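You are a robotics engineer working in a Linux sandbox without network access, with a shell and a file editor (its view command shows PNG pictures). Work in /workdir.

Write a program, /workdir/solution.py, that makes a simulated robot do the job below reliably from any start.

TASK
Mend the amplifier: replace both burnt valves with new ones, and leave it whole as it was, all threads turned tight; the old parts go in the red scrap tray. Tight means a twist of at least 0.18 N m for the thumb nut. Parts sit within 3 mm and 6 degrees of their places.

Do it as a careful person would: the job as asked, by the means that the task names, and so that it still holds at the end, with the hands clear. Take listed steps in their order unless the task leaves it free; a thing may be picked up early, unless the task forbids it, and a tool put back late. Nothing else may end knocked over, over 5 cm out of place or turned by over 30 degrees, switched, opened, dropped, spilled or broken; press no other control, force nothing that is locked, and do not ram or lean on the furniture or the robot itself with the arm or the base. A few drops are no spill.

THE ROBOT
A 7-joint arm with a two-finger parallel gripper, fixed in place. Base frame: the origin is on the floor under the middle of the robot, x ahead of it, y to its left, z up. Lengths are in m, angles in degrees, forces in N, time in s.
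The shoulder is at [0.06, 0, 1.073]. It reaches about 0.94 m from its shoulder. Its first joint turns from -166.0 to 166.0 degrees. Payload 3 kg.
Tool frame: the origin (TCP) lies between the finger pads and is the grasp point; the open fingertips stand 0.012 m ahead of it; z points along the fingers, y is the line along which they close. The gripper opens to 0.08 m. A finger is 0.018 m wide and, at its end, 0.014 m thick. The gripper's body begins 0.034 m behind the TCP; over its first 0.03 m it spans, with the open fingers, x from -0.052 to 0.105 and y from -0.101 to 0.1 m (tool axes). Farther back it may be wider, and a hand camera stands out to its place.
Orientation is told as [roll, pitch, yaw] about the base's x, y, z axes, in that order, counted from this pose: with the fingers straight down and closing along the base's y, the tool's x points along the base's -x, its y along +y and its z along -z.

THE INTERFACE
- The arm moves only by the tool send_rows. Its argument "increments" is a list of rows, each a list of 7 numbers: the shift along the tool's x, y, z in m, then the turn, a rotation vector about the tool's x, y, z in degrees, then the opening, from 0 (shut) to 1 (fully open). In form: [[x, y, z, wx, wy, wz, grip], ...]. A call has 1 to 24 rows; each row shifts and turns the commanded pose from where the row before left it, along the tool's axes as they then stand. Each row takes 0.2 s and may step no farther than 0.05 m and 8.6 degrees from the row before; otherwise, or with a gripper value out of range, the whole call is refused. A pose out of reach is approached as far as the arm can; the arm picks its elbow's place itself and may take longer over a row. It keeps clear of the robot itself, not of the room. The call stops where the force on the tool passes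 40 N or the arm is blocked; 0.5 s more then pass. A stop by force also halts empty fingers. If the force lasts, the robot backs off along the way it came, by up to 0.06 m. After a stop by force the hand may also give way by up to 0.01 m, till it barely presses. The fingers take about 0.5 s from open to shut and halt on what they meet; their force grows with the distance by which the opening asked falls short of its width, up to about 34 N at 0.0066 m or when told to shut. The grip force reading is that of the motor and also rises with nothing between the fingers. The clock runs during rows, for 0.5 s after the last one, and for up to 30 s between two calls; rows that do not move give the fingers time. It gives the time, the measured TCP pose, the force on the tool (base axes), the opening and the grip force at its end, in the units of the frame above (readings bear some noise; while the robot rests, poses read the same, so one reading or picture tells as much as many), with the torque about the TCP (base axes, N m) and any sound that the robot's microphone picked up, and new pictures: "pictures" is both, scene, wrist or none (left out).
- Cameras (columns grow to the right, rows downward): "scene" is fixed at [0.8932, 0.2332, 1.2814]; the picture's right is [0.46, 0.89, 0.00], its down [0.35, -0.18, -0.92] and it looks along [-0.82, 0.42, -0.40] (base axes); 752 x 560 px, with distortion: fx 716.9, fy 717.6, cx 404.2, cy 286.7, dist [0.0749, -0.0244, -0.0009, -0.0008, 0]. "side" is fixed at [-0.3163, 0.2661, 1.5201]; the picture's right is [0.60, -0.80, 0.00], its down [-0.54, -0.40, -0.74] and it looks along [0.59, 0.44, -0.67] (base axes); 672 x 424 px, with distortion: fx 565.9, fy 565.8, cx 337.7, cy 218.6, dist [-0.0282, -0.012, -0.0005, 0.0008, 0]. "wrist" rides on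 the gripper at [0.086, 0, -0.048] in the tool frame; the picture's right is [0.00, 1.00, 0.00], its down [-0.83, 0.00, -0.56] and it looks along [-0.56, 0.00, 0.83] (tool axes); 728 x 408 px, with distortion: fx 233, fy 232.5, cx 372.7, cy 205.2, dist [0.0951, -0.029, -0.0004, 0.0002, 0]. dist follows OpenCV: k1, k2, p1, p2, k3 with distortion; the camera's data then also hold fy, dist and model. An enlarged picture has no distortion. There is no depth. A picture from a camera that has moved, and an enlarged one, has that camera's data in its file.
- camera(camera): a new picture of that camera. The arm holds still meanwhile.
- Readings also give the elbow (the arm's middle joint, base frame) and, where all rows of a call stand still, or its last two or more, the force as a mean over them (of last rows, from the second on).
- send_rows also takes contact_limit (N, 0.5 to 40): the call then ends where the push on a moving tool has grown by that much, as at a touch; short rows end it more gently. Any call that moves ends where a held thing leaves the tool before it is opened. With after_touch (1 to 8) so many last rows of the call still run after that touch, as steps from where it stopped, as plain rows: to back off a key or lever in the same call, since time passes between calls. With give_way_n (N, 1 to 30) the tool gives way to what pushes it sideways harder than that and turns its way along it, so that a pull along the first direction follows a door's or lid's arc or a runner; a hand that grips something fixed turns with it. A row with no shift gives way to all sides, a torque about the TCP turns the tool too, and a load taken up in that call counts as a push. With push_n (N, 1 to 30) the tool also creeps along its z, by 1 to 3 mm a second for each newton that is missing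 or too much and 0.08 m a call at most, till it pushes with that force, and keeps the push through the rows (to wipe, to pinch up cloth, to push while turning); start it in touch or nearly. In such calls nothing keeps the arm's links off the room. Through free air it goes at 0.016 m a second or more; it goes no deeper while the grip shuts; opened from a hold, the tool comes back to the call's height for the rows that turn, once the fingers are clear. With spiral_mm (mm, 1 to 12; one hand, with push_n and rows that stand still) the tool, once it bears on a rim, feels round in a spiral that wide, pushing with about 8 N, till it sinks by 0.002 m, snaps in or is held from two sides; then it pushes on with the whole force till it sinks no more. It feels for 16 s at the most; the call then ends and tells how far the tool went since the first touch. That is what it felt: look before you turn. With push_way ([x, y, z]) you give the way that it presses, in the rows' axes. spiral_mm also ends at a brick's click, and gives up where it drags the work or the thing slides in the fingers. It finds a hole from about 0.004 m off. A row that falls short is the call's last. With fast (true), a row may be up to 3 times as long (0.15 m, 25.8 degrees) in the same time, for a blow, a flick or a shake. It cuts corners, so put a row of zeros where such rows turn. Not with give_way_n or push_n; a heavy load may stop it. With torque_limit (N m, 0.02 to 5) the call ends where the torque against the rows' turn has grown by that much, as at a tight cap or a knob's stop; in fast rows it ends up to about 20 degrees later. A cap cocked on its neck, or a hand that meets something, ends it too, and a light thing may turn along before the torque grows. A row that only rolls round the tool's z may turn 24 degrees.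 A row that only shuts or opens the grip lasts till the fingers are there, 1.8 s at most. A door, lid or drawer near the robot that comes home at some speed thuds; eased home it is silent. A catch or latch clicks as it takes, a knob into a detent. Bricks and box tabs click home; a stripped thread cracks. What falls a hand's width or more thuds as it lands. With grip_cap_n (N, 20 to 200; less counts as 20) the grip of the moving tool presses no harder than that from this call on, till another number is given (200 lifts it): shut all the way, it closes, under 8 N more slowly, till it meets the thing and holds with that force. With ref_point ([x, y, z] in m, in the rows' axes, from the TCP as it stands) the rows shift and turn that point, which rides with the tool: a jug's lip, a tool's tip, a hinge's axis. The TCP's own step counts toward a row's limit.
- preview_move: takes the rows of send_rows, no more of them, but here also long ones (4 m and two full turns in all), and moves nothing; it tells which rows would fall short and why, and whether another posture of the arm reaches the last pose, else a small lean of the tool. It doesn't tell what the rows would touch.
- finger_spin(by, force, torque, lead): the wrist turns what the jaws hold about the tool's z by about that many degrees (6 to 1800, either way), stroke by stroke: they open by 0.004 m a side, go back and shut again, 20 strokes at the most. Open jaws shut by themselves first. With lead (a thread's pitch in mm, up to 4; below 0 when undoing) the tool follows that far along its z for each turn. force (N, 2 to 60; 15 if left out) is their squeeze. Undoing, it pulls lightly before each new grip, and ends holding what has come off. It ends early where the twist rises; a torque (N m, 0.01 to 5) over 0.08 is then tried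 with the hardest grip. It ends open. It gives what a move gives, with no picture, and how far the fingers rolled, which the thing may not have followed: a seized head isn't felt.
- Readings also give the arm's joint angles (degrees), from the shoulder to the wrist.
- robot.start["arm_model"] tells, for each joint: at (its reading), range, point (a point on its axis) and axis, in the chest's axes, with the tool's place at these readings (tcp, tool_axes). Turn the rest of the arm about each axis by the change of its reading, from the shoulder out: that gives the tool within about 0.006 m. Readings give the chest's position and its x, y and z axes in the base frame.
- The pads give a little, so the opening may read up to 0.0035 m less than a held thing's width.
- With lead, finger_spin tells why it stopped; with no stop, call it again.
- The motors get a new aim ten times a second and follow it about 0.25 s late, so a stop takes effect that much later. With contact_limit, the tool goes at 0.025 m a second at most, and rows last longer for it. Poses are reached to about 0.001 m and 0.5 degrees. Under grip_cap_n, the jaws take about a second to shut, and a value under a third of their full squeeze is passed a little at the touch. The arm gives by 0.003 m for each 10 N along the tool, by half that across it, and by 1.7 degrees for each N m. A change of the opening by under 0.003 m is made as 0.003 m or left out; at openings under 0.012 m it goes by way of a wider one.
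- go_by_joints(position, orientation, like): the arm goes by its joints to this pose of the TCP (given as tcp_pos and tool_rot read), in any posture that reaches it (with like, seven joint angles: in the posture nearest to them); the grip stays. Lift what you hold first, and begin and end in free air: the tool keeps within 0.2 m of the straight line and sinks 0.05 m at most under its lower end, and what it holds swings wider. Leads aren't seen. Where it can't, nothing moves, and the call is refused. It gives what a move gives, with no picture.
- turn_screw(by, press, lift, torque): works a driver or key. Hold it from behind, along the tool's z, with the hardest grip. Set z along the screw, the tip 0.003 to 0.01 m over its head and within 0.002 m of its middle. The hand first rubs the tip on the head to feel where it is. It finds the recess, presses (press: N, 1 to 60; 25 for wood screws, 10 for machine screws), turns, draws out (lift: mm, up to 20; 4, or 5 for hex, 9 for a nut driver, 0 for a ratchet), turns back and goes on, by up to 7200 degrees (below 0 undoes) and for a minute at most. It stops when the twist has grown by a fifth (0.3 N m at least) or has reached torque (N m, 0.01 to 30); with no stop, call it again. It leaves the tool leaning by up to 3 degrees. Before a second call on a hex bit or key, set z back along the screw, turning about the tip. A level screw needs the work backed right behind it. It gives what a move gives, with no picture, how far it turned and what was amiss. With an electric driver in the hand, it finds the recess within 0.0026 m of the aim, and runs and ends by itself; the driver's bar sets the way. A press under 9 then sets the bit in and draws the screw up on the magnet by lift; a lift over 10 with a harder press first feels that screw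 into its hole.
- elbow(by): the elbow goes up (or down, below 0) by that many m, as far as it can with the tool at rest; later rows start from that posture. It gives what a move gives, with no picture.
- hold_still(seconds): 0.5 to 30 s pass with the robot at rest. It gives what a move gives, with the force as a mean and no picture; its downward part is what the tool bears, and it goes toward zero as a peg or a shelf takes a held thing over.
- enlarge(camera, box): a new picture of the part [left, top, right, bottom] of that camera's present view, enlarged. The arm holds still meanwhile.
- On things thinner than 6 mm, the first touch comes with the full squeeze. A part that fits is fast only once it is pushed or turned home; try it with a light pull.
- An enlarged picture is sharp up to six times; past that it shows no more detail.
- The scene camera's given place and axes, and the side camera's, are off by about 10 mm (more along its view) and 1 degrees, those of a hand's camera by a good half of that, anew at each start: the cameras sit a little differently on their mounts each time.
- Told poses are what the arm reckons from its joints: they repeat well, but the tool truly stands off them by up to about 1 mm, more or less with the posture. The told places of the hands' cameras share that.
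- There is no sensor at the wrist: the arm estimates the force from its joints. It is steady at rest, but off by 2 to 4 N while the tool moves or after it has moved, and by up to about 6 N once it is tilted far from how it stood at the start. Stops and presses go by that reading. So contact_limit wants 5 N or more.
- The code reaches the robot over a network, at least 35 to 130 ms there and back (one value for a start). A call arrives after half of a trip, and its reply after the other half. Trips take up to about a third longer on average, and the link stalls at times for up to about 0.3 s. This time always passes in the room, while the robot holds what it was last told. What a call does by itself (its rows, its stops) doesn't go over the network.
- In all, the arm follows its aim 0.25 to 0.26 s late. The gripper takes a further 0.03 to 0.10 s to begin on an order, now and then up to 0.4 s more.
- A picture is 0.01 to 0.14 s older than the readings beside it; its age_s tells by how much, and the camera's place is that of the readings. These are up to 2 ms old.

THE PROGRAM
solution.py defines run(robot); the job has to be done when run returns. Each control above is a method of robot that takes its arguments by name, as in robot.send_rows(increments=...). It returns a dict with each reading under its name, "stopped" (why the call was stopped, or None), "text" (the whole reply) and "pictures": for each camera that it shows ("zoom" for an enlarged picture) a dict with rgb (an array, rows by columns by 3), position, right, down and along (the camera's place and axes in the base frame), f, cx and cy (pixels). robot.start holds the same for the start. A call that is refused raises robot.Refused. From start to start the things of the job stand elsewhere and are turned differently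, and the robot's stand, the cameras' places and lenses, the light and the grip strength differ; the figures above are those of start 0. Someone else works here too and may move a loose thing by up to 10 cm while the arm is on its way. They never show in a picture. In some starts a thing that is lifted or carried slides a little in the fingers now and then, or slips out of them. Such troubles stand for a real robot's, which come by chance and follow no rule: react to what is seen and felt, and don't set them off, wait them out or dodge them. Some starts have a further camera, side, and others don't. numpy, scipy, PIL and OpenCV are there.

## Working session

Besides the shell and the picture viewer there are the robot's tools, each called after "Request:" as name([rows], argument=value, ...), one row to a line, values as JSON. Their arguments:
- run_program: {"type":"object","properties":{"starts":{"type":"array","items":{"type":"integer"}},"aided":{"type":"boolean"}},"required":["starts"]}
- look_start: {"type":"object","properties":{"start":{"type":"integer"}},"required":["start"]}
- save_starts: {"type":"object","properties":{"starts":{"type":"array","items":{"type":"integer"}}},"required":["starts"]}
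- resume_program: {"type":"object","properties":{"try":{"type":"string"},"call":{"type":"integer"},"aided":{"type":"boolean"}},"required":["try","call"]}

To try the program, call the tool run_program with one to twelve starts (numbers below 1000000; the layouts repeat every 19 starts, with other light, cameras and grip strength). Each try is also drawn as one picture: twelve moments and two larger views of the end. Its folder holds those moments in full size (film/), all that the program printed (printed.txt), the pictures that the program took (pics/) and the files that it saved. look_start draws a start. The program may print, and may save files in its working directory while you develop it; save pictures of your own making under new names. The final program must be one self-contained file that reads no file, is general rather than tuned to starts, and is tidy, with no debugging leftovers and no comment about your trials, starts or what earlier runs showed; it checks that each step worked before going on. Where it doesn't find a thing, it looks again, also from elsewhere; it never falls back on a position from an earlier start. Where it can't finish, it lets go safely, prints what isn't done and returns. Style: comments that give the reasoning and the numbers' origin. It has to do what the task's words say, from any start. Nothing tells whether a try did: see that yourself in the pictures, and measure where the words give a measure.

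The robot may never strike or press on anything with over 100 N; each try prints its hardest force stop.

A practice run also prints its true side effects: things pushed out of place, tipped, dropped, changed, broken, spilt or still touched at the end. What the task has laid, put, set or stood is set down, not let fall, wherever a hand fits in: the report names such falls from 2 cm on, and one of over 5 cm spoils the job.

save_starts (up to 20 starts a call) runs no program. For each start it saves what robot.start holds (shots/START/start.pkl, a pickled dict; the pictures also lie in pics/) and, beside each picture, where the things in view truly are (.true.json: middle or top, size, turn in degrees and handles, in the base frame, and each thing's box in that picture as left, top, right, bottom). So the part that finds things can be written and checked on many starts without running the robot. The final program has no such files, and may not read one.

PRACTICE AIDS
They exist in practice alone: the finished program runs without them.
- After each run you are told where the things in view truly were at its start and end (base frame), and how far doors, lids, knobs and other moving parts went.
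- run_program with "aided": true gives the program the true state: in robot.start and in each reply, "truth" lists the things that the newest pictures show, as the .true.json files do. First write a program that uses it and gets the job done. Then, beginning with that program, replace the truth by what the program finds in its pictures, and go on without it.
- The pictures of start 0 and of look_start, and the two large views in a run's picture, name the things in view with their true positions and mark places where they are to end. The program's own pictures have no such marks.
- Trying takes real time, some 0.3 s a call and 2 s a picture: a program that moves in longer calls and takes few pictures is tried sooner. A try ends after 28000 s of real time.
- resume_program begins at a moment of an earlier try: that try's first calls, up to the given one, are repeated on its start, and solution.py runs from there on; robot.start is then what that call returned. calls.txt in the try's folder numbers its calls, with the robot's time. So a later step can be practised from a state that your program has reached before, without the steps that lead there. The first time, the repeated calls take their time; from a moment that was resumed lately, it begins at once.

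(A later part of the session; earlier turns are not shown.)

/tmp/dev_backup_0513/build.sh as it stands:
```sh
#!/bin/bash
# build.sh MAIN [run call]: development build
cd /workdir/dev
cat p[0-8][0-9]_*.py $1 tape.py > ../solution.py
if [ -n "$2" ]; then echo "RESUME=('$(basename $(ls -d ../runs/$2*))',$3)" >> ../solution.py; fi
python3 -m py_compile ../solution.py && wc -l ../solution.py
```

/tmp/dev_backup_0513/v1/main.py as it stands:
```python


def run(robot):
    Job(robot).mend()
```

```bash
cd /workdir/dev; python3 final.py; sed -n 1,700p /tmp/final_solution.py
```

```text
unused local deck_outlines {'eye'}
unused local nut_face_outlines {'eye'}
unused local holder_outlines {'eye'}
unused local card_outlines {'eye'}
unused local score {'yaw'}
unused local score {'yaw'}
unused local score {'yaw'}
2556 lines
"""Mend the valve amplifier: nut and bar off, burnt valves into the tray, new ones in, bar and nut on.

The hand camera finds and measures the things, and a model of the bench made from that checks every
move. A lying new valve is first stood up in the wooden holder, where its white mark can be seen
and its dome gripped. Each step is chosen from how things stand, so the job goes on from a mishap.
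"""

import contextlib
import copy
import functools
import itertools
from collections import namedtuple

import cv2
import numpy as np
from scipy import ndimage, optimize, spatial
from scipy.spatial.transform import Rotation

UP = np.array([0.0, 0.0, 1.0])
FINGERS_DOWN = np.diag([-1.0, 1.0, -1.0])      # the tool's axes at roll = pitch = yaw = 0


class GiveUp(Exception):
    """A step failed for good; the message says what was wrong."""


class NoRoom(Exception):
    """A step can't be done as things stand; another one may have to come first."""


class Mishap(Exception):
    """A step failed in a way that a fresh look at the named thing and another try may mend."""

    def __init__(self, name, message):
        super().__init__(f"{name}: {message}")
        self.name = name


# ---------------------------------------------------------------------------------------------
# Geometry. Lengths are in m, angles in degrees. A pose is a pair (position, rotation matrix).
# ---------------------------------------------------------------------------------------------

def unit(v):
    v = np.asarray(v, float)
    return v / np.maximum(np.linalg.norm(v, axis=-1, keepdims=True), 1e-12)


def turn(axis, angle):
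    return Rotation.from_rotvec(np.multiply.outer(angle, unit(axis)), degrees=True).as_matrix()


def rot_x(angle):
    return turn([1, 0, 0], angle)


def rot_y(angle):
    return turn([0, 1, 0], angle)


def rot_z(angle):
    return turn(UP, angle)


def rotvec(R):
    return Rotation.from_matrix(R).as_rotvec(degrees=True)


def from_rotvec(w):
    return Rotation.from_rotvec(w, degrees=True).as_matrix()


def wrap(angle, centre=0.0):
    return (angle - centre + 180.0) % 360.0 - 180.0 + centre


def heading(v):
    return np.degrees(np.arctan2(v[..., 1], v[..., 0]))


def direction(yaw, pitch=0.0):
    yaw, pitch = np.radians(yaw), np.radians(pitch)
    return np.array([np.cos(yaw) * np.cos(pitch), np.sin(yaw) * np.cos(pitch), np.sin(pitch)])


def angle_between(a, b):
    return np.degrees(np.arccos(np.clip(np.sum(unit(a) * unit(b), -1), -1, 1)))


def swing(a, b):
    """The smallest rotation that takes the direction a to b."""
    return turn(np.cross(a, b), angle_between(a, b))


def down(yaw):
    """The tool pointing straight down; its camera sits on the side opposite to the yaw."""
    return rot_z(yaw) @ FINGERS_DOWN


def lean_and_twist(R):
    """Split a tool rotation into a lean from straight down (rotation vector) and a yaw."""
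    lean = unit(np.cross(-UP, R[..., 2])) * angle_between(-UP, R[..., 2])[..., None]
    return lean, heading(-(from_rotvec(-lean) @ R)[..., 0])


def place(pose, points):
    """Points given in a pose's own frame, in the frame that the pose is given in."""
    return pose[0] + np.asarray(points, float) @ pose[1].T


def local(pose, points):
    return (np.asarray(points, float) - pose[0]) @ pose[1]


def chain(a, b):
    return place(a, b[0]), a[1] @ b[1]


def inverse(pose):
    return -pose[0] @ pose[1], pose[1].T


def ring(radius, z, x=0.0, y=0.0, count=48):
    a = np.linspace(0, 2 * np.pi, count, endpoint=False)
    return np.stack([x + radius * np.cos(a), y + radius * np.sin(a), np.full(count, z)], 1)


def rounded_rectangle(half_x, half_y, radius, z):
    corner = ring(radius, z, count=24)
    return np.vstack([np.roll(corner, -6 * k, 0)[:7] + [sx * (half_x - radius), sy * (half_y - radius), 0]
                      for k, (sx, sy) in enumerate([(1, 1), (-1, 1), (-1, -1), (1, -1)])])


def subdivide(loop, spacing):
    """Evenly spaced points round a closed loop."""
    closed = np.vstack([loop, loop[:1]])
    along = np.concatenate([[0], np.cumsum(np.linalg.norm(np.diff(closed, axis=0), axis=1))])
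    at = np.linspace(0, along[-1], max(8, int(along[-1] / spacing)), endpoint=False)
    return np.stack([np.interp(at, along, closed[:, k]) for k in range(3)], 1)


def silhouette(points, eye):
    """The loop that bounds a convex body, given by points of its surface, as seen from eye."""
    seen = (points - eye) @ swing(UP, points.mean(0) - eye)
    flat = (seen[:, :2] / seen[:, 2:]).astype(np.float32)
    return points[cv2.convexHull(1000 * flat, returnPoints=False)[:, 0]]


# Solids are functions that give the signed distance of points (base frame) from them.

def overshoot(excess):
    return np.linalg.norm(np.maximum(excess, 0), axis=-1) + np.minimum(excess.max(-1), 0)


def box(pose, low, high):
    middle, half = np.add(high, low) / 2, np.subtract(high, low) / 2
    return lambda points: overshoot(np.abs(local(pose, points) - middle) - half)


def cylinder(pose, radius, low, high, x=0.0, y=0.0):
    def distance(points):
        p = local(pose, points) - [x, y, (low + high) / 2]
        return overshoot(np.stack([np.hypot(p[..., 0], p[..., 1]) - radius,
                                   np.abs(p[..., 2]) - (high - low) / 2], -1))
    return distance


def capsule(pose, radius, low, high):
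    def distance(points):
        p = local(pose, points)
        return np.linalg.norm(p - np.clip(p, [0, 0, low], [0, 0, high]), axis=-1) - radius
    return distance


def nearest(solids, points):
    distance = np.full(np.shape(points)[:-1], np.inf)
    for solid in solids:
        distance = np.minimum(distance, solid(points))
    return distance


# ---------------------------------------------------------------------------------------------
# The arm: kinematics from the robot's own model, and straight moves made of rows.
# ---------------------------------------------------------------------------------------------

def wrist_bend(q):
    """How far the hand is bent down from the forearm, and how far aside.

    Bent up past straight, the wrist is apt to flip over, and the more so if it is bent aside too.
    """
    return q[..., 5] * np.cos(np.radians(q[..., 4])), q[..., 5] * np.sin(np.radians(q[..., 4]))


class Kinematics:
    def __init__(self, start):
        model = start["arm_model"]
        chest, axes = np.array(start["chest position"]), np.array(start["chest axes"]).T
        self.at = np.array(model["at"], float)
        self.low, self.high = np.array(model["range"], float).T
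        self.comfort = self.low + 8.0, self.high - 8.0
        self.comfort[0][3] = 38.0       # the elbow is straight at 27 degrees; this leaves about 3 mm of reach
        self.points = chest + np.array(model["point"]) @ axes.T
        self.axes = unit(np.array(model["axis"]) @ axes.T)
        self.tcp = chest + axes @ model["tcp"]
        self.tool = Rotation.from_matrix(axes @ np.array(model["tool_axes"]).T).as_matrix()
        self.shoulder = self.points[0]

    def forward(self, q):
        """Tool poses, and each joint's point and axis, for many sets of joint angles."""
        R, t = np.tile(np.eye(3), (len(q), 1, 1)), np.zeros((len(q), 3))
        points, axes = [], []
        for j in range(7):
            points.append(R @ self.points[j] + t)
            axes.append(R @ self.axes[j])
            R = R @ turn(self.axes[j], q[:, j] - self.at[j])
            t = points[-1] - R @ self.points[j]
        return R @ self.tcp + t, R @ self.tool, np.stack(points, 1), np.stack(axes, 1)

    def azimuth(self, p):
        return heading(p - self.shoulder)

    def easiest_twist(self, p):
        """The tool's yaw at which joint 7 is in the middle of its range."""
        return self.azimuth(p) - (self.low[6] + self.high[6]) / 2

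    def toward(self, q, p, R, wish=0.0):
        """One step of the joints toward tool poses, as near to the wished step as will do; and their errors."""
        tcp, tool, points, axes = self.forward(q)
        error = np.hstack([p - tcp, 0.2 * np.radians(rotvec(R @ tool.transpose(0, 2, 1)))])
        J = np.concatenate([np.cross(axes, tcp[:, None] - points), 0.2 * axes], 2)
        JT, wish = J.transpose(0, 2, 1), np.radians(wish + np.zeros_like(q))
        step = wish + (J @ np.linalg.solve(JT @ J + 1e-4 * np.eye(6), error[..., None] - JT @ wish[..., None]))[..., 0]
        step *= np.minimum(1.0, 0.35 / np.abs(step).max(1, keepdims=True).clip(1e-9))
        return q + np.degrees(step), np.linalg.norm(error, axis=1)

    def solve(self, p, R, twist=None):
        """Elbow-up joint angles for many poses, and which poses are reached with some reserve.

        Joint 7 undoes the yaw against the reach; twist, a yaw that is not wrapped, tells its winding.
        """
        p, R = np.reshape(p, (-1, 3)), np.reshape(R, (-1, 3, 3))
        wrist = p - 0.2 * R[..., 2]
        twist = wrap(lean_and_twist(R)[1], self.easiest_twist(wrist)) if twist is None else twist
        rest = np.tile([0.0, 25.0, 0.0, 100.0, 0.0, 55.0, 0.0], (len(p), 1))
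        rest[:, 0], rest[:, 6] = self.azimuth(wrist), self.azimuth(wrist) - twist
        q = np.clip(rest, *self.comfort)
        for step in range(40):
            # Early on, the spare freedom is used to keep the elbow up (joint 3 near zero).
            q, error = self.toward(q, p, R, (rest - q) * [0, 0, 0.3 * (step < 20), 0, 0, 0, 0])
            q = np.clip(q, *self.comfort)
        return q, error < 0.001

    def follow(self, q, p, R):
        """The joint angles along a path of close poses, and how hard each step is on the arm.

        The arm always makes the smallest joint move that will do. Where the wrist is nearly straight,
        that can still be a wild swing, which then winds it up against its stops.
        """
        track = [q[None]]
        for pose in zip(p[1:], R[1:]):
            track.append(self.toward(track[-1], *pose)[0])
        track = np.concatenate(track)
        beyond = np.abs(track - np.clip(track, *self.comfort)).max(1)
        swing = np.abs(np.diff(track, axis=0, prepend=track[:1])).max(1)
        return track, np.maximum(0, beyond - max(beyond[0], 3.0)) / 5 + np.maximum(0, swing - 9.0) / 2


FULL_OPENING = 0.08


class Arm:
    def __init__(self, robot):
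        self.robot = robot
        self.kin = Kinematics(robot.start)
        self.asked_opening = robot.start["opening"]
        self.note(robot.start)

    def note(self, reply):
        self.reply = reply
        self.p = np.array(reply["tcp_pos"], float)
        self.R = Rotation.from_euler("xyz", reply["tool_rot"], degrees=True).as_matrix() @ FINGERS_DOWN
        self.q = np.array(reply["joint angles"], float)
        self.force = np.array(reply["wrist_force"], float)
        self.opening = reply["opening"]
        return reply

    def send(self, steps, **options):
        """Send rows of six numbers, with the present grip. Returns why they stopped, if they did."""
        rows = [[*map(float, step), float(np.clip(self.asked_opening / FULL_OPENING, 0, 1))] for step in steps]
        for first in range(0, len(rows), 24):
            reply = self.note(self.robot.send_rows(increments=rows[first:first + 24], **options))
            if "out of reach" in reply["text"] or "robot's body" in (reply["stopped"] or ""):
                return "out of reach"
            if reply["stopped"]:
                return reply["stopped"]
        return None

    def set_opening(self, opening, **options):
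        self.asked_opening = opening
        return self.send([np.zeros(6)], **options)

    def station(self, p, R, q):
        """A pose as seven numbers that can be blended: place, lean, and the yaw as the wrist is wound."""
        lean, twist = lean_and_twist(R)
        return np.array([*p, *lean, wrap(twist, self.kin.azimuth(p) - q[6] - q[4] * np.cos(np.radians(q[5])))])

    def here(self):
        return self.station(self.p, self.R, self.q)

    def path(self, stations, step, angle=7.5):
        """Close poses along straight legs from here on: their places, rotations and yaws."""
        blend = [self.here()]
        for station in stations:
            leg = station - blend[-1]
            count = max(np.linalg.norm(leg[:3]) / step, (np.linalg.norm(leg[3:6]) + abs(leg[6])) / angle)
            blend += list(np.linspace(blend[-1], station, int(np.ceil(count)) + 1)[1:])
        blend = np.array(blend)
        return blend[:, :3], from_rotvec(blend[:, 3:6]) @ down(blend[:, 6]), blend[:, 6]

    def pass_through(self, p, R, **options):
        """Move through close poses, of which the first is the present one."""
        steps = [[*R[k].T @ (p[k + 1] - p[k]), *rotvec(R[k].T @ R[k + 1])] for k in range(len(p) - 1)]
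        return self.send(steps, **options)

    def go(self, stations, step, **options):
        return self.pass_through(*self.path(stations, step)[:2], **options)

    def move(self, p, R=None, step=0.035, **options):
        """A short, straight move."""
        return self.go([self.station(p, self.R if R is None else R, self.q)], step, **options)

    def shift(self, by, step=0.002, **options):
        """Shift the commanded pose (base axes). Unlike move, this keeps up a push or a pull."""
        count = int(max(1, np.ceil(np.linalg.norm(by) / step - 1e-6)))
        return self.send([np.concatenate([self.R.T @ by / count, np.zeros(3)])] * count, **options)


# ---------------------------------------------------------------------------------------------
# The hand's shape in the tool frame: the data sheet's figures, the rest measured in side views.
# ---------------------------------------------------------------------------------------------

FINGERTIP = 0.012                       # ahead of the TCP
WRIST_CAMERA = np.array([0.086, 0.0, -0.048])


def skin(sections, spacing):
    """Points on a body given by its rectangular sections (z, x low, x high, y low, y high)."""
    sections = np.array(sections, float)
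    levels = np.concatenate([np.linspace(a, b, int(np.ceil(np.abs(b - a)[0] / spacing)) + 1)
                             for a, b in zip(sections, sections[1:])])
    points = []
    for k, (z, x0, x1, y0, y1) in enumerate(levels):
        xs, ys = (np.linspace(a, b, int(np.ceil((b - a) / spacing)) + 1) for a, b in ((x0, x1), (y0, y1)))
        points += [(x, y, z) for x in xs for y in ys if k == 0 or x in (x0, x1) or y in (y0, y1)]
    return np.unique(np.round(points, 5), axis=0)


FINGER = np.vstack([
    skin([(FINGERTIP, -0.009, 0.009, 0, 0.0145), (-0.006, -0.009, 0.009, 0, 0.015)], 0.005),
    skin([(-0.006, -0.009, 0.009, 0, 0.015), (-0.024, -0.0105, 0.0105, 0.007, 0.0265),
          (-0.034, -0.0105, 0.0105, 0.012, 0.0265)], 0.011)])
HAND_BODY = np.vstack([
    skin([(-0.034, -0.019, 0.019, -0.101, 0.101), (-0.045, -0.023, 0.023, -0.104, 0.104)], 0.012),
< truncated lines 371-436 >
... def hit(self, pixel, z):
        """Where a pixel's ray meets the level z."""
        xy = (np.asarray(pixel, float) - self.centre) / self.f
        if self.dist is not None:
            xy = cv2.undistortPoints(xy.reshape(1, 1, 2), np.eye(3), np.array(self.dist))[0, 0]
        eye, axes = self.pose()
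        ray = axes @ [*xy, 1.0]
        return eye + ray * (z - eye[2]) / min(ray[2], -1e-3)

    def read(self, pixels, image=None):
        """Colours at a 2-d array of pixels, and whether the scene is in view there."""
        u, v = pixels.astype(np.float32).transpose(2, 0, 1)
        image = self.rgb if image is None else image
        return (cv2.remap(image, u, v, cv2.INTER_LINEAR, borderMode=cv2.BORDER_REPLICATE),
                cv2.remap(self.open, u, v, cv2.INTER_NEAREST) > 0)

    def read_plane(self, points):
        """Like read, for a grid of points; smoothed to the grid's spacing to take out the grain."""
        pixels = self.project(points)
        spacing = np.median(np.linalg.norm(np.diff(pixels, axis=1), axis=-1))
        return self.read(pixels, cv2.GaussianBlur(self.rgb, (0, 0), max(0.5, 0.4 * spacing)))

    def sees(self, points, solids, margin=-0.0005):
        """Whether the line of sight to each point misses the solids."""
        toward = unit(self.pose()[0] - points)
        steps = np.concatenate([np.arange(0.003, 0.04, 0.003), np.arange(0.04, 0.16, 0.008)])
        return nearest(solids, points[:, None] + steps[:, None] * toward[:, None]).min(1) > margin


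def plane(pose, x_range, y_range, z, cell):
    """A level grid of points in a pose's frame; rows run along its y, columns along its x."""
    x, y = np.meshgrid(np.arange(*x_range, cell), np.arange(*y_range, cell))
    return place(pose, np.stack([x, y, np.full_like(x, z)], -1))


def ramp(value, zero, one):
    return np.clip((value - zero) / (one - zero), 0, 1).astype(np.float32)


class Colours:
    """Soft colour classes. They rest on ratios of the channels, which the light hardly changes.

    Typical (log red/green, log green/blue): grey (0, 0), bench wood (0.21, 0.32), the bar
    (0.35, 0.2), brass (0.19, 0.64), the tray (0.76, 0.07); a camera's cast shifts them by 0.06.
    """

    def __init__(self, rgb, seen=True):
        logs = np.log(rgb + 8.0)
        rg, gb = logs[..., 0] - logs[..., 1], logs[..., 1] - logs[..., 2]
        warmth, hue, self.light = rg + gb, rg - gb, logs.mean(-1)
        woody = seen & (warmth > 0.25) & (warmth < 0.8) & (hue > -0.28) & (hue < 0.0)
        wood_warmth, wood_hue, self.wood_light = (
            np.median(v[woody]) if woody.sum() > 50 else default
            for v, default in ((warmth, 0.53), (hue, -0.11), (self.light, np.median(self.light))))
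        self.seen = seen
        hue, warmth = hue - wood_hue, warmth / wood_warmth
        self.red = ramp(hue, 0.35, 0.55) * ramp(gb, 0.4, 0.3) * seen
        self.brown = (ramp(hue, 0.08, 0.18) * ramp(hue, 0.6, 0.45)
                      * ramp(warmth, 0.3, 0.5) * ramp(warmth, 2.1, 1.7) * seen)
        self.brass = ramp(hue, -0.06, -0.18) * ramp(warmth, 0.45, 0.65) * seen
        self.wood = ramp(warmth, 0.45, 0.7) * ramp(np.abs(hue), 0.26, 0.16) * ramp(warmth, 2.0, 1.7) * seen
        self.grey = ramp(np.abs(warmth), 0.75, 0.45) * seen
        self.dark = ramp(self.light - self.wood_light, -0.35, -0.8) * seen
        self.pale = self.grey * ramp(self.light - self.wood_light, -0.2, 0.1)


def search(points, cell, radius, score, yaws, count=1, apart=0.02):
    """The best places of a pattern on a grid, as (score, point, yaw against the grid's x).

    score(mean, yaw) rates all places at once; mean(image, shape) averages an image over the part of
    the pattern for which shape(x, y) is true.
    """
    n = int(radius / cell)
    x, y = np.meshgrid(np.arange(-n, n + 1) * cell, np.arange(-n, n + 1) * cell)
    best, best_yaw = np.full(points.shape[:2], -np.inf), np.zeros(points.shape[:2])
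    for yaw in yaws:
        c, s = direction(yaw)[:2]

        def mean(image, shape):
            kernel = shape(c * x + s * y, c * y - s * x).astype(np.float32)
            return cv2.filter2D(np.float32(image), -1, kernel / kernel.sum(), borderType=cv2.BORDER_CONSTANT)

        rated = score(mean, yaw)
        best_yaw[rated > best] = yaw
        best = np.maximum(best, rated)
    best[:n], best[-n:], best[:, :n], best[:, -n:] = [-np.inf] * 4      # the pattern juts out there
    found = []
    for _ in range(count):
        at = np.unravel_index(np.argmax(best), best.shape)
        found.append((best[at], points[at], best_yaw[at]))
        best[np.linalg.norm(points - points[at], axis=-1) < apart] = -np.inf
    return found


def within(x0, x1, y0, y1):
    return lambda x, y: (x >= x0) & (x <= x1) & (y >= y0) & (y <= y1)


def around(r0, r1, x0=0.0):
    return lambda x, y: (np.hypot(x - x0, y) >= r0) & (np.hypot(x - x0, y) <= r1)


# How the inside of an outline differs from its surroundings, in the logarithms of red, green and
# blue (None: in any way). Those whose weights sum to zero are blind to shadows.
DARKER, GREYER = np.array([-0.5, -0.5, -0.5]), np.array([-2.0, 0.0, 2.0])
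REDDER, YELLOWER = np.array([1.0, -1.0, 0.0]), np.array([0.5, 0.8, -0.6])


def trace(view, pose, outlines, solids, spacing, extra=0.0):
    """The parts of a thing's outlines that a view shows, one outline at a time.

    Yields points (thing's frame), their pixels, the outward normals there, and the contrast.
    """
    for loop, contrast, *keep in outlines(local(pose, view.pose(extra)[0])):
        points = subdivide(loop, spacing)
        pixels = view.project(place(pose, points), extra)
        tangent = unit(np.roll(pixels, -1, 0) - np.roll(pixels, 1, 0))
        normal = tangent[:, ::-1] * [1, -1] * np.sign(cv2.contourArea(np.float32(pixels), True))
        use = np.sum(tangent * np.roll(tangent, 1, 0), 1) > 0.9         # corners have no normal
        use &= keep[0](points) if keep else True
        use &= view.read(pixels[None])[1][0] & view.sees(place(pose, points), solids)
        if use.any():
            yield points[use], pixels[use], normal[use], contrast


def hunt(views, outlines, pose, spread, solids):
    """Try many poses round a rough one, ever closer, for the most contrast across the outlines."""
    draws = np.random.default_rng(0).normal(size=(1000, 6))
    for width, shrink in ((0.003, 1.0), (0.002, 0.5), (0.001, 0.25), (0.0005, 0.1)):
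        tries = np.vstack([np.zeros(6), draws * spread * shrink])
        p, R = pose[0] + tries[:, :3], from_rotvec(tries[:, 3:]) @ pose[1]
        score = np.zeros(len(tries))
        for view in views:
            size = max(1.0, width * view.scale(pose[0]))
            image = np.log(cv2.GaussianBlur(view.rgb, (0, 0), size / 2) + 20)
            for points, _, normal, contrast in trace(view, pose, outlines, solids, 0.003):
                pixels = view.project(p[:, None] + points @ R.transpose(0, 2, 1))
                (inside, seen), (outside, also) = (view.read(pixels + k * normal, image) for k in (-size, size))
                step = np.linalg.norm(inside - outside, axis=2) if contrast is None else (inside - outside) @ contrast
                score += np.where(seen & also, np.clip(step, -0.3, 0.8), 0.2).sum(1)
        pose = p[np.argmax(score)], R[np.argmax(score)]
    return pose


def find_edges(view, pose, outlines, reach, solids, extra):
    """Look across a thing's outlines for the picture's edges, up to reach to either side.

    Returns the outlines' points (thing's frame), their normals and edges (pixels), and weights.
    """
    scale = view.scale(pose[0])
    half = max(3.0, reach * scale)
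    offsets = np.linspace(-half, half, 2 * int(min(half * 2, 20)) + 1)
    image = np.log(cv2.GaussianBlur(view.rgb, (0, 0), max(0.8, half / 12)) + 20)
    columns = [(np.zeros((0, 3)), np.zeros((0, 2)), np.zeros((0, 2)), np.zeros(0))]
    for points, pixels, normal, contrast in trace(view, pose, outlines, solids, max(0.0012, 4 / scale), extra):
        colours, seen = view.read(pixels[:, None] + offsets[:, None] * normal[:, None], image)
        inward = -np.gradient(colours, offsets, axis=1)
        strength = np.linalg.norm(inward, axis=2) if contrast is None else inward @ contrast
        peak = np.where((strength[:, 1:-1] >= strength[:, :-2]) & (strength[:, 1:-1] > strength[:, 2:]),
                        (strength * np.exp(-0.7 * (offsets / half) ** 2))[:, 1:-1], 0)
        at = peak.argmax(1) + 1
        a, b, c = (strength[np.arange(len(at)), at + k] for k in (-1, 0, 1))
        fraction = np.clip(0.5 * (a - c) / np.minimum(a - 2 * b + c, -1e-6), -1, 1)
        edge = pixels + (offsets[at] + fraction * (offsets[1] - offsets[0]))[:, None] * normal
        # An edge counts fully from a step of about a fifth of the local brightness on.
        weight = ramp(peak.max(1) * max(1.2, half / 12) * 2.5, 0.03, 0.2)
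        columns.append([column[seen.all(1)] for column in (points, normal, edge, weight)])
    return [np.concatenate(column) for column in zip(*columns)]


def fit(views, outlines, pose, spread, reaches, solids=(), calibrate=False):
    """Move a thing's pose till its outlines lie on the edges in all views.

    spread says how far the pose may be off (shift along and turn about the base's axes). Each
    view may shift by 0.3 mm and 0.05 degrees of its own, for the arm's posture errors; with
    calibrate, the hand camera's mount error is solved too.
    Returns the pose and the share of the outlines that found their edge.
    """
    mount = MOUNT_DOUBT if calibrate else [1e-7] * 6
    own = [slice(12 + 6 * k, 18 + 6 * k) for k in range(len(views))]
    x, first, share = np.zeros(own[-1].stop), pose, 0.0
    for reach in reaches:
        # While the mount is still unknown, each view has to find its edges by itself.
        slack = reach if calibrate and reach > 0.002 else 0.0003
        sigma = np.concatenate([spread, mount] + [[slack] * 3 + [0.05] * 3] * len(views))
        edges = [find_edges(view, pose, outlines, reach, solids, x[6:12] + x[part])
                 for view, part in zip(views, own)]
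        for tolerance in np.geomspace(reach, reach / 5, 5):
            normal_matrix, gradient = np.eye(len(x)), x / sigma
            good, total = 0.0, 0
            for view, part, (points, normal, edge, weight) in zip(views, own, edges):
                camera, world = view.pose(x[6:12] + x[part]), place(pose, points)
                seen = local(camera, world)
                miss = np.sum((view.project(world, x[6:12] + x[part]) - edge) * normal, 1) * seen[:, 2] / view.f[0]
                slope = np.column_stack([normal, -np.sum(normal * seen[:, :2], 1) / seen[:, 2]])
                pull = slope @ camera[1].T
                J = np.zeros((len(points), len(x)))
                J[:, :6] = np.hstack([pull, np.radians(np.cross(world - pose[0], pull))])
                J[:, 6:12] = J[:, part] = np.hstack([-slope, np.radians(np.cross(slope, seen))])
                J *= sigma
                # Neighbouring points share their errors, so each counts as a loose measurement.
                w = weight / (1 + (miss / tolerance) ** 2) ** 2 / max(0.0005, 2 * tolerance) ** 2
                normal_matrix += J.T @ (w[:, None] * J)
                gradient += J.T @ (w * miss)
                good += np.sum(np.sqrt(weight) * (np.abs(miss) < np.maximum(0.0005, seen[:, 2] / view.f[0])))
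                total += len(points)
            x -= sigma * np.linalg.solve(normal_matrix, gradient)
            pose, share = (first[0] + x[:3], from_rotvec(x[3:6]) @ first[1]), good / max(total, 30)
    if calibrate:
        views[0].mount += x[6:12]
    return pose, share


# ---------------------------------------------------------------------------------------------
# The things of the job, each in a frame of its own. Sizes were measured in enlarged pictures.
# ---------------------------------------------------------------------------------------------

BENCH_GUESS = 0.74      # the usual height of a workbench; the pictures then measure it
ORIGIN = np.zeros(3), np.eye(3)

# Amplifier: origin on the bench under the stud, x along the bar, y away from the front panel.
DECK, SOCKET_TOP, POST_TOP, STUD_TOP = 0.054, 0.060, 0.130, 0.150
SOCKET_X = (-0.038, 0.038)
DECK_FRONT, DECK_BACK, DECK_HALF = -0.038, 0.122, 0.150
ARROW_TIP, ARROW_BASE, ARROW_HALF, ARROW_TOP = -0.0187, -0.0276, 0.005, 0.0546
# Bar and nut: origin in the middle of the underside.
BAR_HALF, BAR_THICKNESS, BAR_HOLE = (0.056, 0.016), 0.008, 0.0102
NUT_RADIUS, NUT_HEIGHT, NUT_FACE, NUT_HOLE = 0.013, 0.015, 0.0124, 0.0032
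NUT_NECK, NECK_RADIUS, NUT_LEAN = 0.005, 0.0065, 42.0      # at that tilt it rests on both rims
NUT_SEAT = POST_TOP + BAR_THICKNESS
# Valve: origin in the underside of its base, z toward the dome, x toward the white mark.
BASE_RADIUS, BASE_HEIGHT, GLASS_RADIUS, VALVE_TOP = 0.016, 0.020, 0.0143, 0.072
PINS_RADIUS, PINS_LENGTH, SPIGOT_LENGTH = 0.010, 0.011, 0.014
DOME_CENTRE = VALVE_TOP - GLASS_RADIUS
# Holder and tray: origin in the middle of the underside, x along the long side.
HOLDER_HALF, HOLDER_HEIGHT, HOLDER_HOLE, HOLE_X = (0.065, 0.028), 0.024, 0.011, (-0.034, 0.034)
TRAY_HALF, TRAY_HEIGHT, TRAY_FLOOR, TRAY_WALL = (0.085, 0.0625), 0.032, 0.004, 0.004
# Instruction card: origin at the right end of its foot, leaning back along y.
CARD_WIDTH, CARD_LENGTH, CARD_LEAN = 0.42, 0.30, 20.0
CLUTTER_HEIGHT = 0.040      # taken for other things on the bench; guitar parts stand up to 35 mm


def lifted(pose, z, x=0.0):
    return place(pose, [x, 0.0, z]), pose[1]


def amp_solids(pose):
    return [box(pose, [-DECK_HALF, DECK_FRONT, 0], [DECK_HALF, DECK_BACK, DECK]),
            box(pose, [-0.125, -0.056, 0.010], [0.045, DECK_FRONT, 0.040]),         # knobs
            box(pose, [-0.131, 0.074, DECK], [-0.068, 0.102, 0.106]),               # transformers: core, bells
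            box(pose, [-0.126, 0.060, DECK], [-0.074, 0.116, 0.100]),
            box(pose, [0.059, 0.073, DECK], [0.139, 0.103, 0.120]),
            box(pose, [0.066, 0.056, DECK], [0.133, 0.120, 0.112]),
            cylinder(pose, 0.018, DECK, 0.106, 0.022, 0.092), cylinder(pose, 0.013, DECK, 0.105, -0.030, 0.095),
            cylinder(pose, 0.0052, DECK, POST_TOP), cylinder(pose, 0.0025, DECK, STUD_TOP),
            *[cylinder(pose, BASE_RADIUS, DECK, SOCKET_TOP, x) for x in SOCKET_X]]


def bar_solids(pose):
    return [box(pose, [-BAR_HALF[0], -BAR_HALF[1], 0], [*BAR_HALF, BAR_THICKNESS])]


def nut_solids(pose):
    return [cylinder(pose, NUT_RADIUS, NUT_NECK, NUT_HEIGHT), cylinder(pose, NECK_RADIUS, 0, NUT_NECK)]


def valve_solids(pose):
    return [cylinder(pose, BASE_RADIUS, 0, BASE_HEIGHT), capsule(pose, GLASS_RADIUS, BASE_HEIGHT, DOME_CENTRE),
            cylinder(pose, PINS_RADIUS, -SPIGOT_LENGTH, 0)]


def holder_solids(pose):
    return [box(pose, [-HOLDER_HALF[0], -HOLDER_HALF[1], 0], [*HOLDER_HALF, HOLDER_HEIGHT])]
```

```bash
cd /workdir/dev; cat mk; (time ./mk mock.py 12 15 7 1) 2>&1 | sed 's/>nut c0 L0//g; s/>bar c[0-9] L0//g; s/ z44//g' | tail -30
```

```text
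#!/bin/bash
# mk SCRIPT args... : run on two cores, args dealt alternately
export OMP_NUM_THREADS=1 OPENBLAS_NUM_THREADS=1; s=$1; shift; a=(); b=(); k=0
for x in "$@"; do if ((k++%2)); then b+=($x); else a+=($x); fi; done
python3 $s "${a[@]}" > /tmp/m0.txt 2>&1 & python3 $s "${b[@]}" > /tmp/m1.txt 2>&1; wait; cat /tmp/m0.txt /tmp/m1.txt
12 OK 54s 170calls   B39/8 >old0 c4 L29 MISS1 >old1 c4 L19 >new1 c8 L1 end (90,-145) B48/8 >new1 c6 L21 B-23/15 FAST21 >new1 c3 L19 >holder c5 L0 ! (270,5) >new0 c12 L8 end ! (105,-115) >new0 c5 L21 B-20/56 >new0 c3 L19  B8/39  >holder c0 L0 (275,51)
7 OK 15s 111calls   >old0 c4 L39 >old1 c5 L19 >new1 c2 L19 >new0 c8 L11 B6/33 >new0 c3 L19  
15 OK 45s 172calls   >old0 c4 L39 >old1 c5 L19 z50 >new1 c8 L8 end (90,-145) >new1 c5 L21 B0/40 >new1 c2 L9 >holder c7 L14 (345,5) >new0 c6 L12 (90,-130) >new0 c3 L21 >new0 c3 L9   >holder c0 L0 (237,22)
1 OK 84s 181calls   >old0 c4 L29 >old1 c4 L39 B11/83 >new1 c3 L1 (90,-144) >new1 c3 L21 >new1 c3 L9 >holder c13 L7 ! (-14,-129) >holder c5 L0 (255,5) >new0 c18 L30 ! (120,-130) >new0 c6 L21 B-10/26 >new0 c3 L9   >holder c3 L0 (253,51)

real	2m10.610s
user	3m14.957s
sys	0m4.567s
```

```bash
cd /workdir/dev; sed -n 1,40p t64.py; (time ./mk t64.py 0 1 2 3) 2>&1 | cut -c1-260 | tail -30; ./build.sh main.py; cat main.py
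```

```text
from mock import *
# things dropped in awkward places: what does the planner do?
def case(i,name,xy,R,level=0.0,stage=1):
    def change(j):
        s=j.survey
        def survey():
            s(); f=j.scene.frame; P=j.scene.poses
            P['nut']=resting('nut',place(f,[-0.05,-0.16,0]),np.eye(3))
            if name!='nut': P['bar']=resting('bar',place(f,[-0.14,-0.14,0]),f[1]@rot_z(90))
            P[name]=resting(kind(name),place(f,[*xy,level]),f[1]@R)
        j.survey=survey
        adv=j.advance
        def advance(steps):
            if not j.strays(): raise GiveUp('recovered')
            adv(steps)
        j.advance=advance
    print(name,xy,end=': '); mock(i,change); print('   ',[l for l in LOG if l.startswith('DRAG')])
C=[(1,'nut',(0.109,-0.052),rot_z(170)@rot_y(42)),(2,'nut',(0.022,-0.070),rot_y(180)),(3,'bar',(0.0,-0.085),np.eye(3)),(4,'bar',(-0.04,-0.074),np.eye(3)),
   (5,'nut',(0.08,-0.052),rot_z(0)@rot_y(90)),(6,'nut',(0.0,-0.024),rot_z(0)@rot_y(90),DECK),(7,'nut',(0.01,0.03),rot_y(180),DECK),(8,'bar',(-0.003,0.0325),np.eye(3),DECK),(9,'nut',(0.07,0.03),rot_z(90)@rot_y(90),DECK),(10,'old 0',(0.0,-0.075),rot_z(15)@rot_y(92))]
for k in map(int,sys.argv[1:]): case(*C[k])
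nut (0.109, -0.052): 1 FAIL recovered 12s 38calls >bar c3 L0 >old0 c4 L29 z44 >old1 c4 L39 z44 B11/83
    ['DRAGS nut 36 26 17.63 [-3.26, 2.43, 4.6]', 'DRAG nut [112.81, -57.29, 35.35] [0.0, 0.0, -1.0] [0.0, -110.0, 0.0] 0.0']
bar (0.0, -0.085): 3 FAIL recovered 9s 26calls >old0 c4 L39 z44 >old1 c6 L29 z44 B8/52
    ['DRAGS bar 35 58 14.79 [6.01, 6.45, 6.59]', 'DRAG bar [-2.79, -96.87, 20.0] [0.0, 0.0, -1.0] [27.3, -53.29, 0.0] -30.0']
nut (0.022, -0.07): 2 FAIL recovered 13s 35calls >nut c55 L20 B2/-1 >nut c34 L9 >nut c15 L29 B-16/3
    []
bar (-0.04, -0.074): 4 FAIL recovered 9s 27calls >old0 c4 L39 z44 >old1 c5 L29 z50
    ['DRAGS bar 35 229 16.11 [2.3, 3.87, 4.68]', 'DRAG bar [8.61, -79.48, 24.24] [0.3, -0.17, -0.94] [75.23, -10.69, 0.0] 60.0']

real	0m23.663s
user	0m44.681s
sys	0m0.813s
2626 ../solution.py
```

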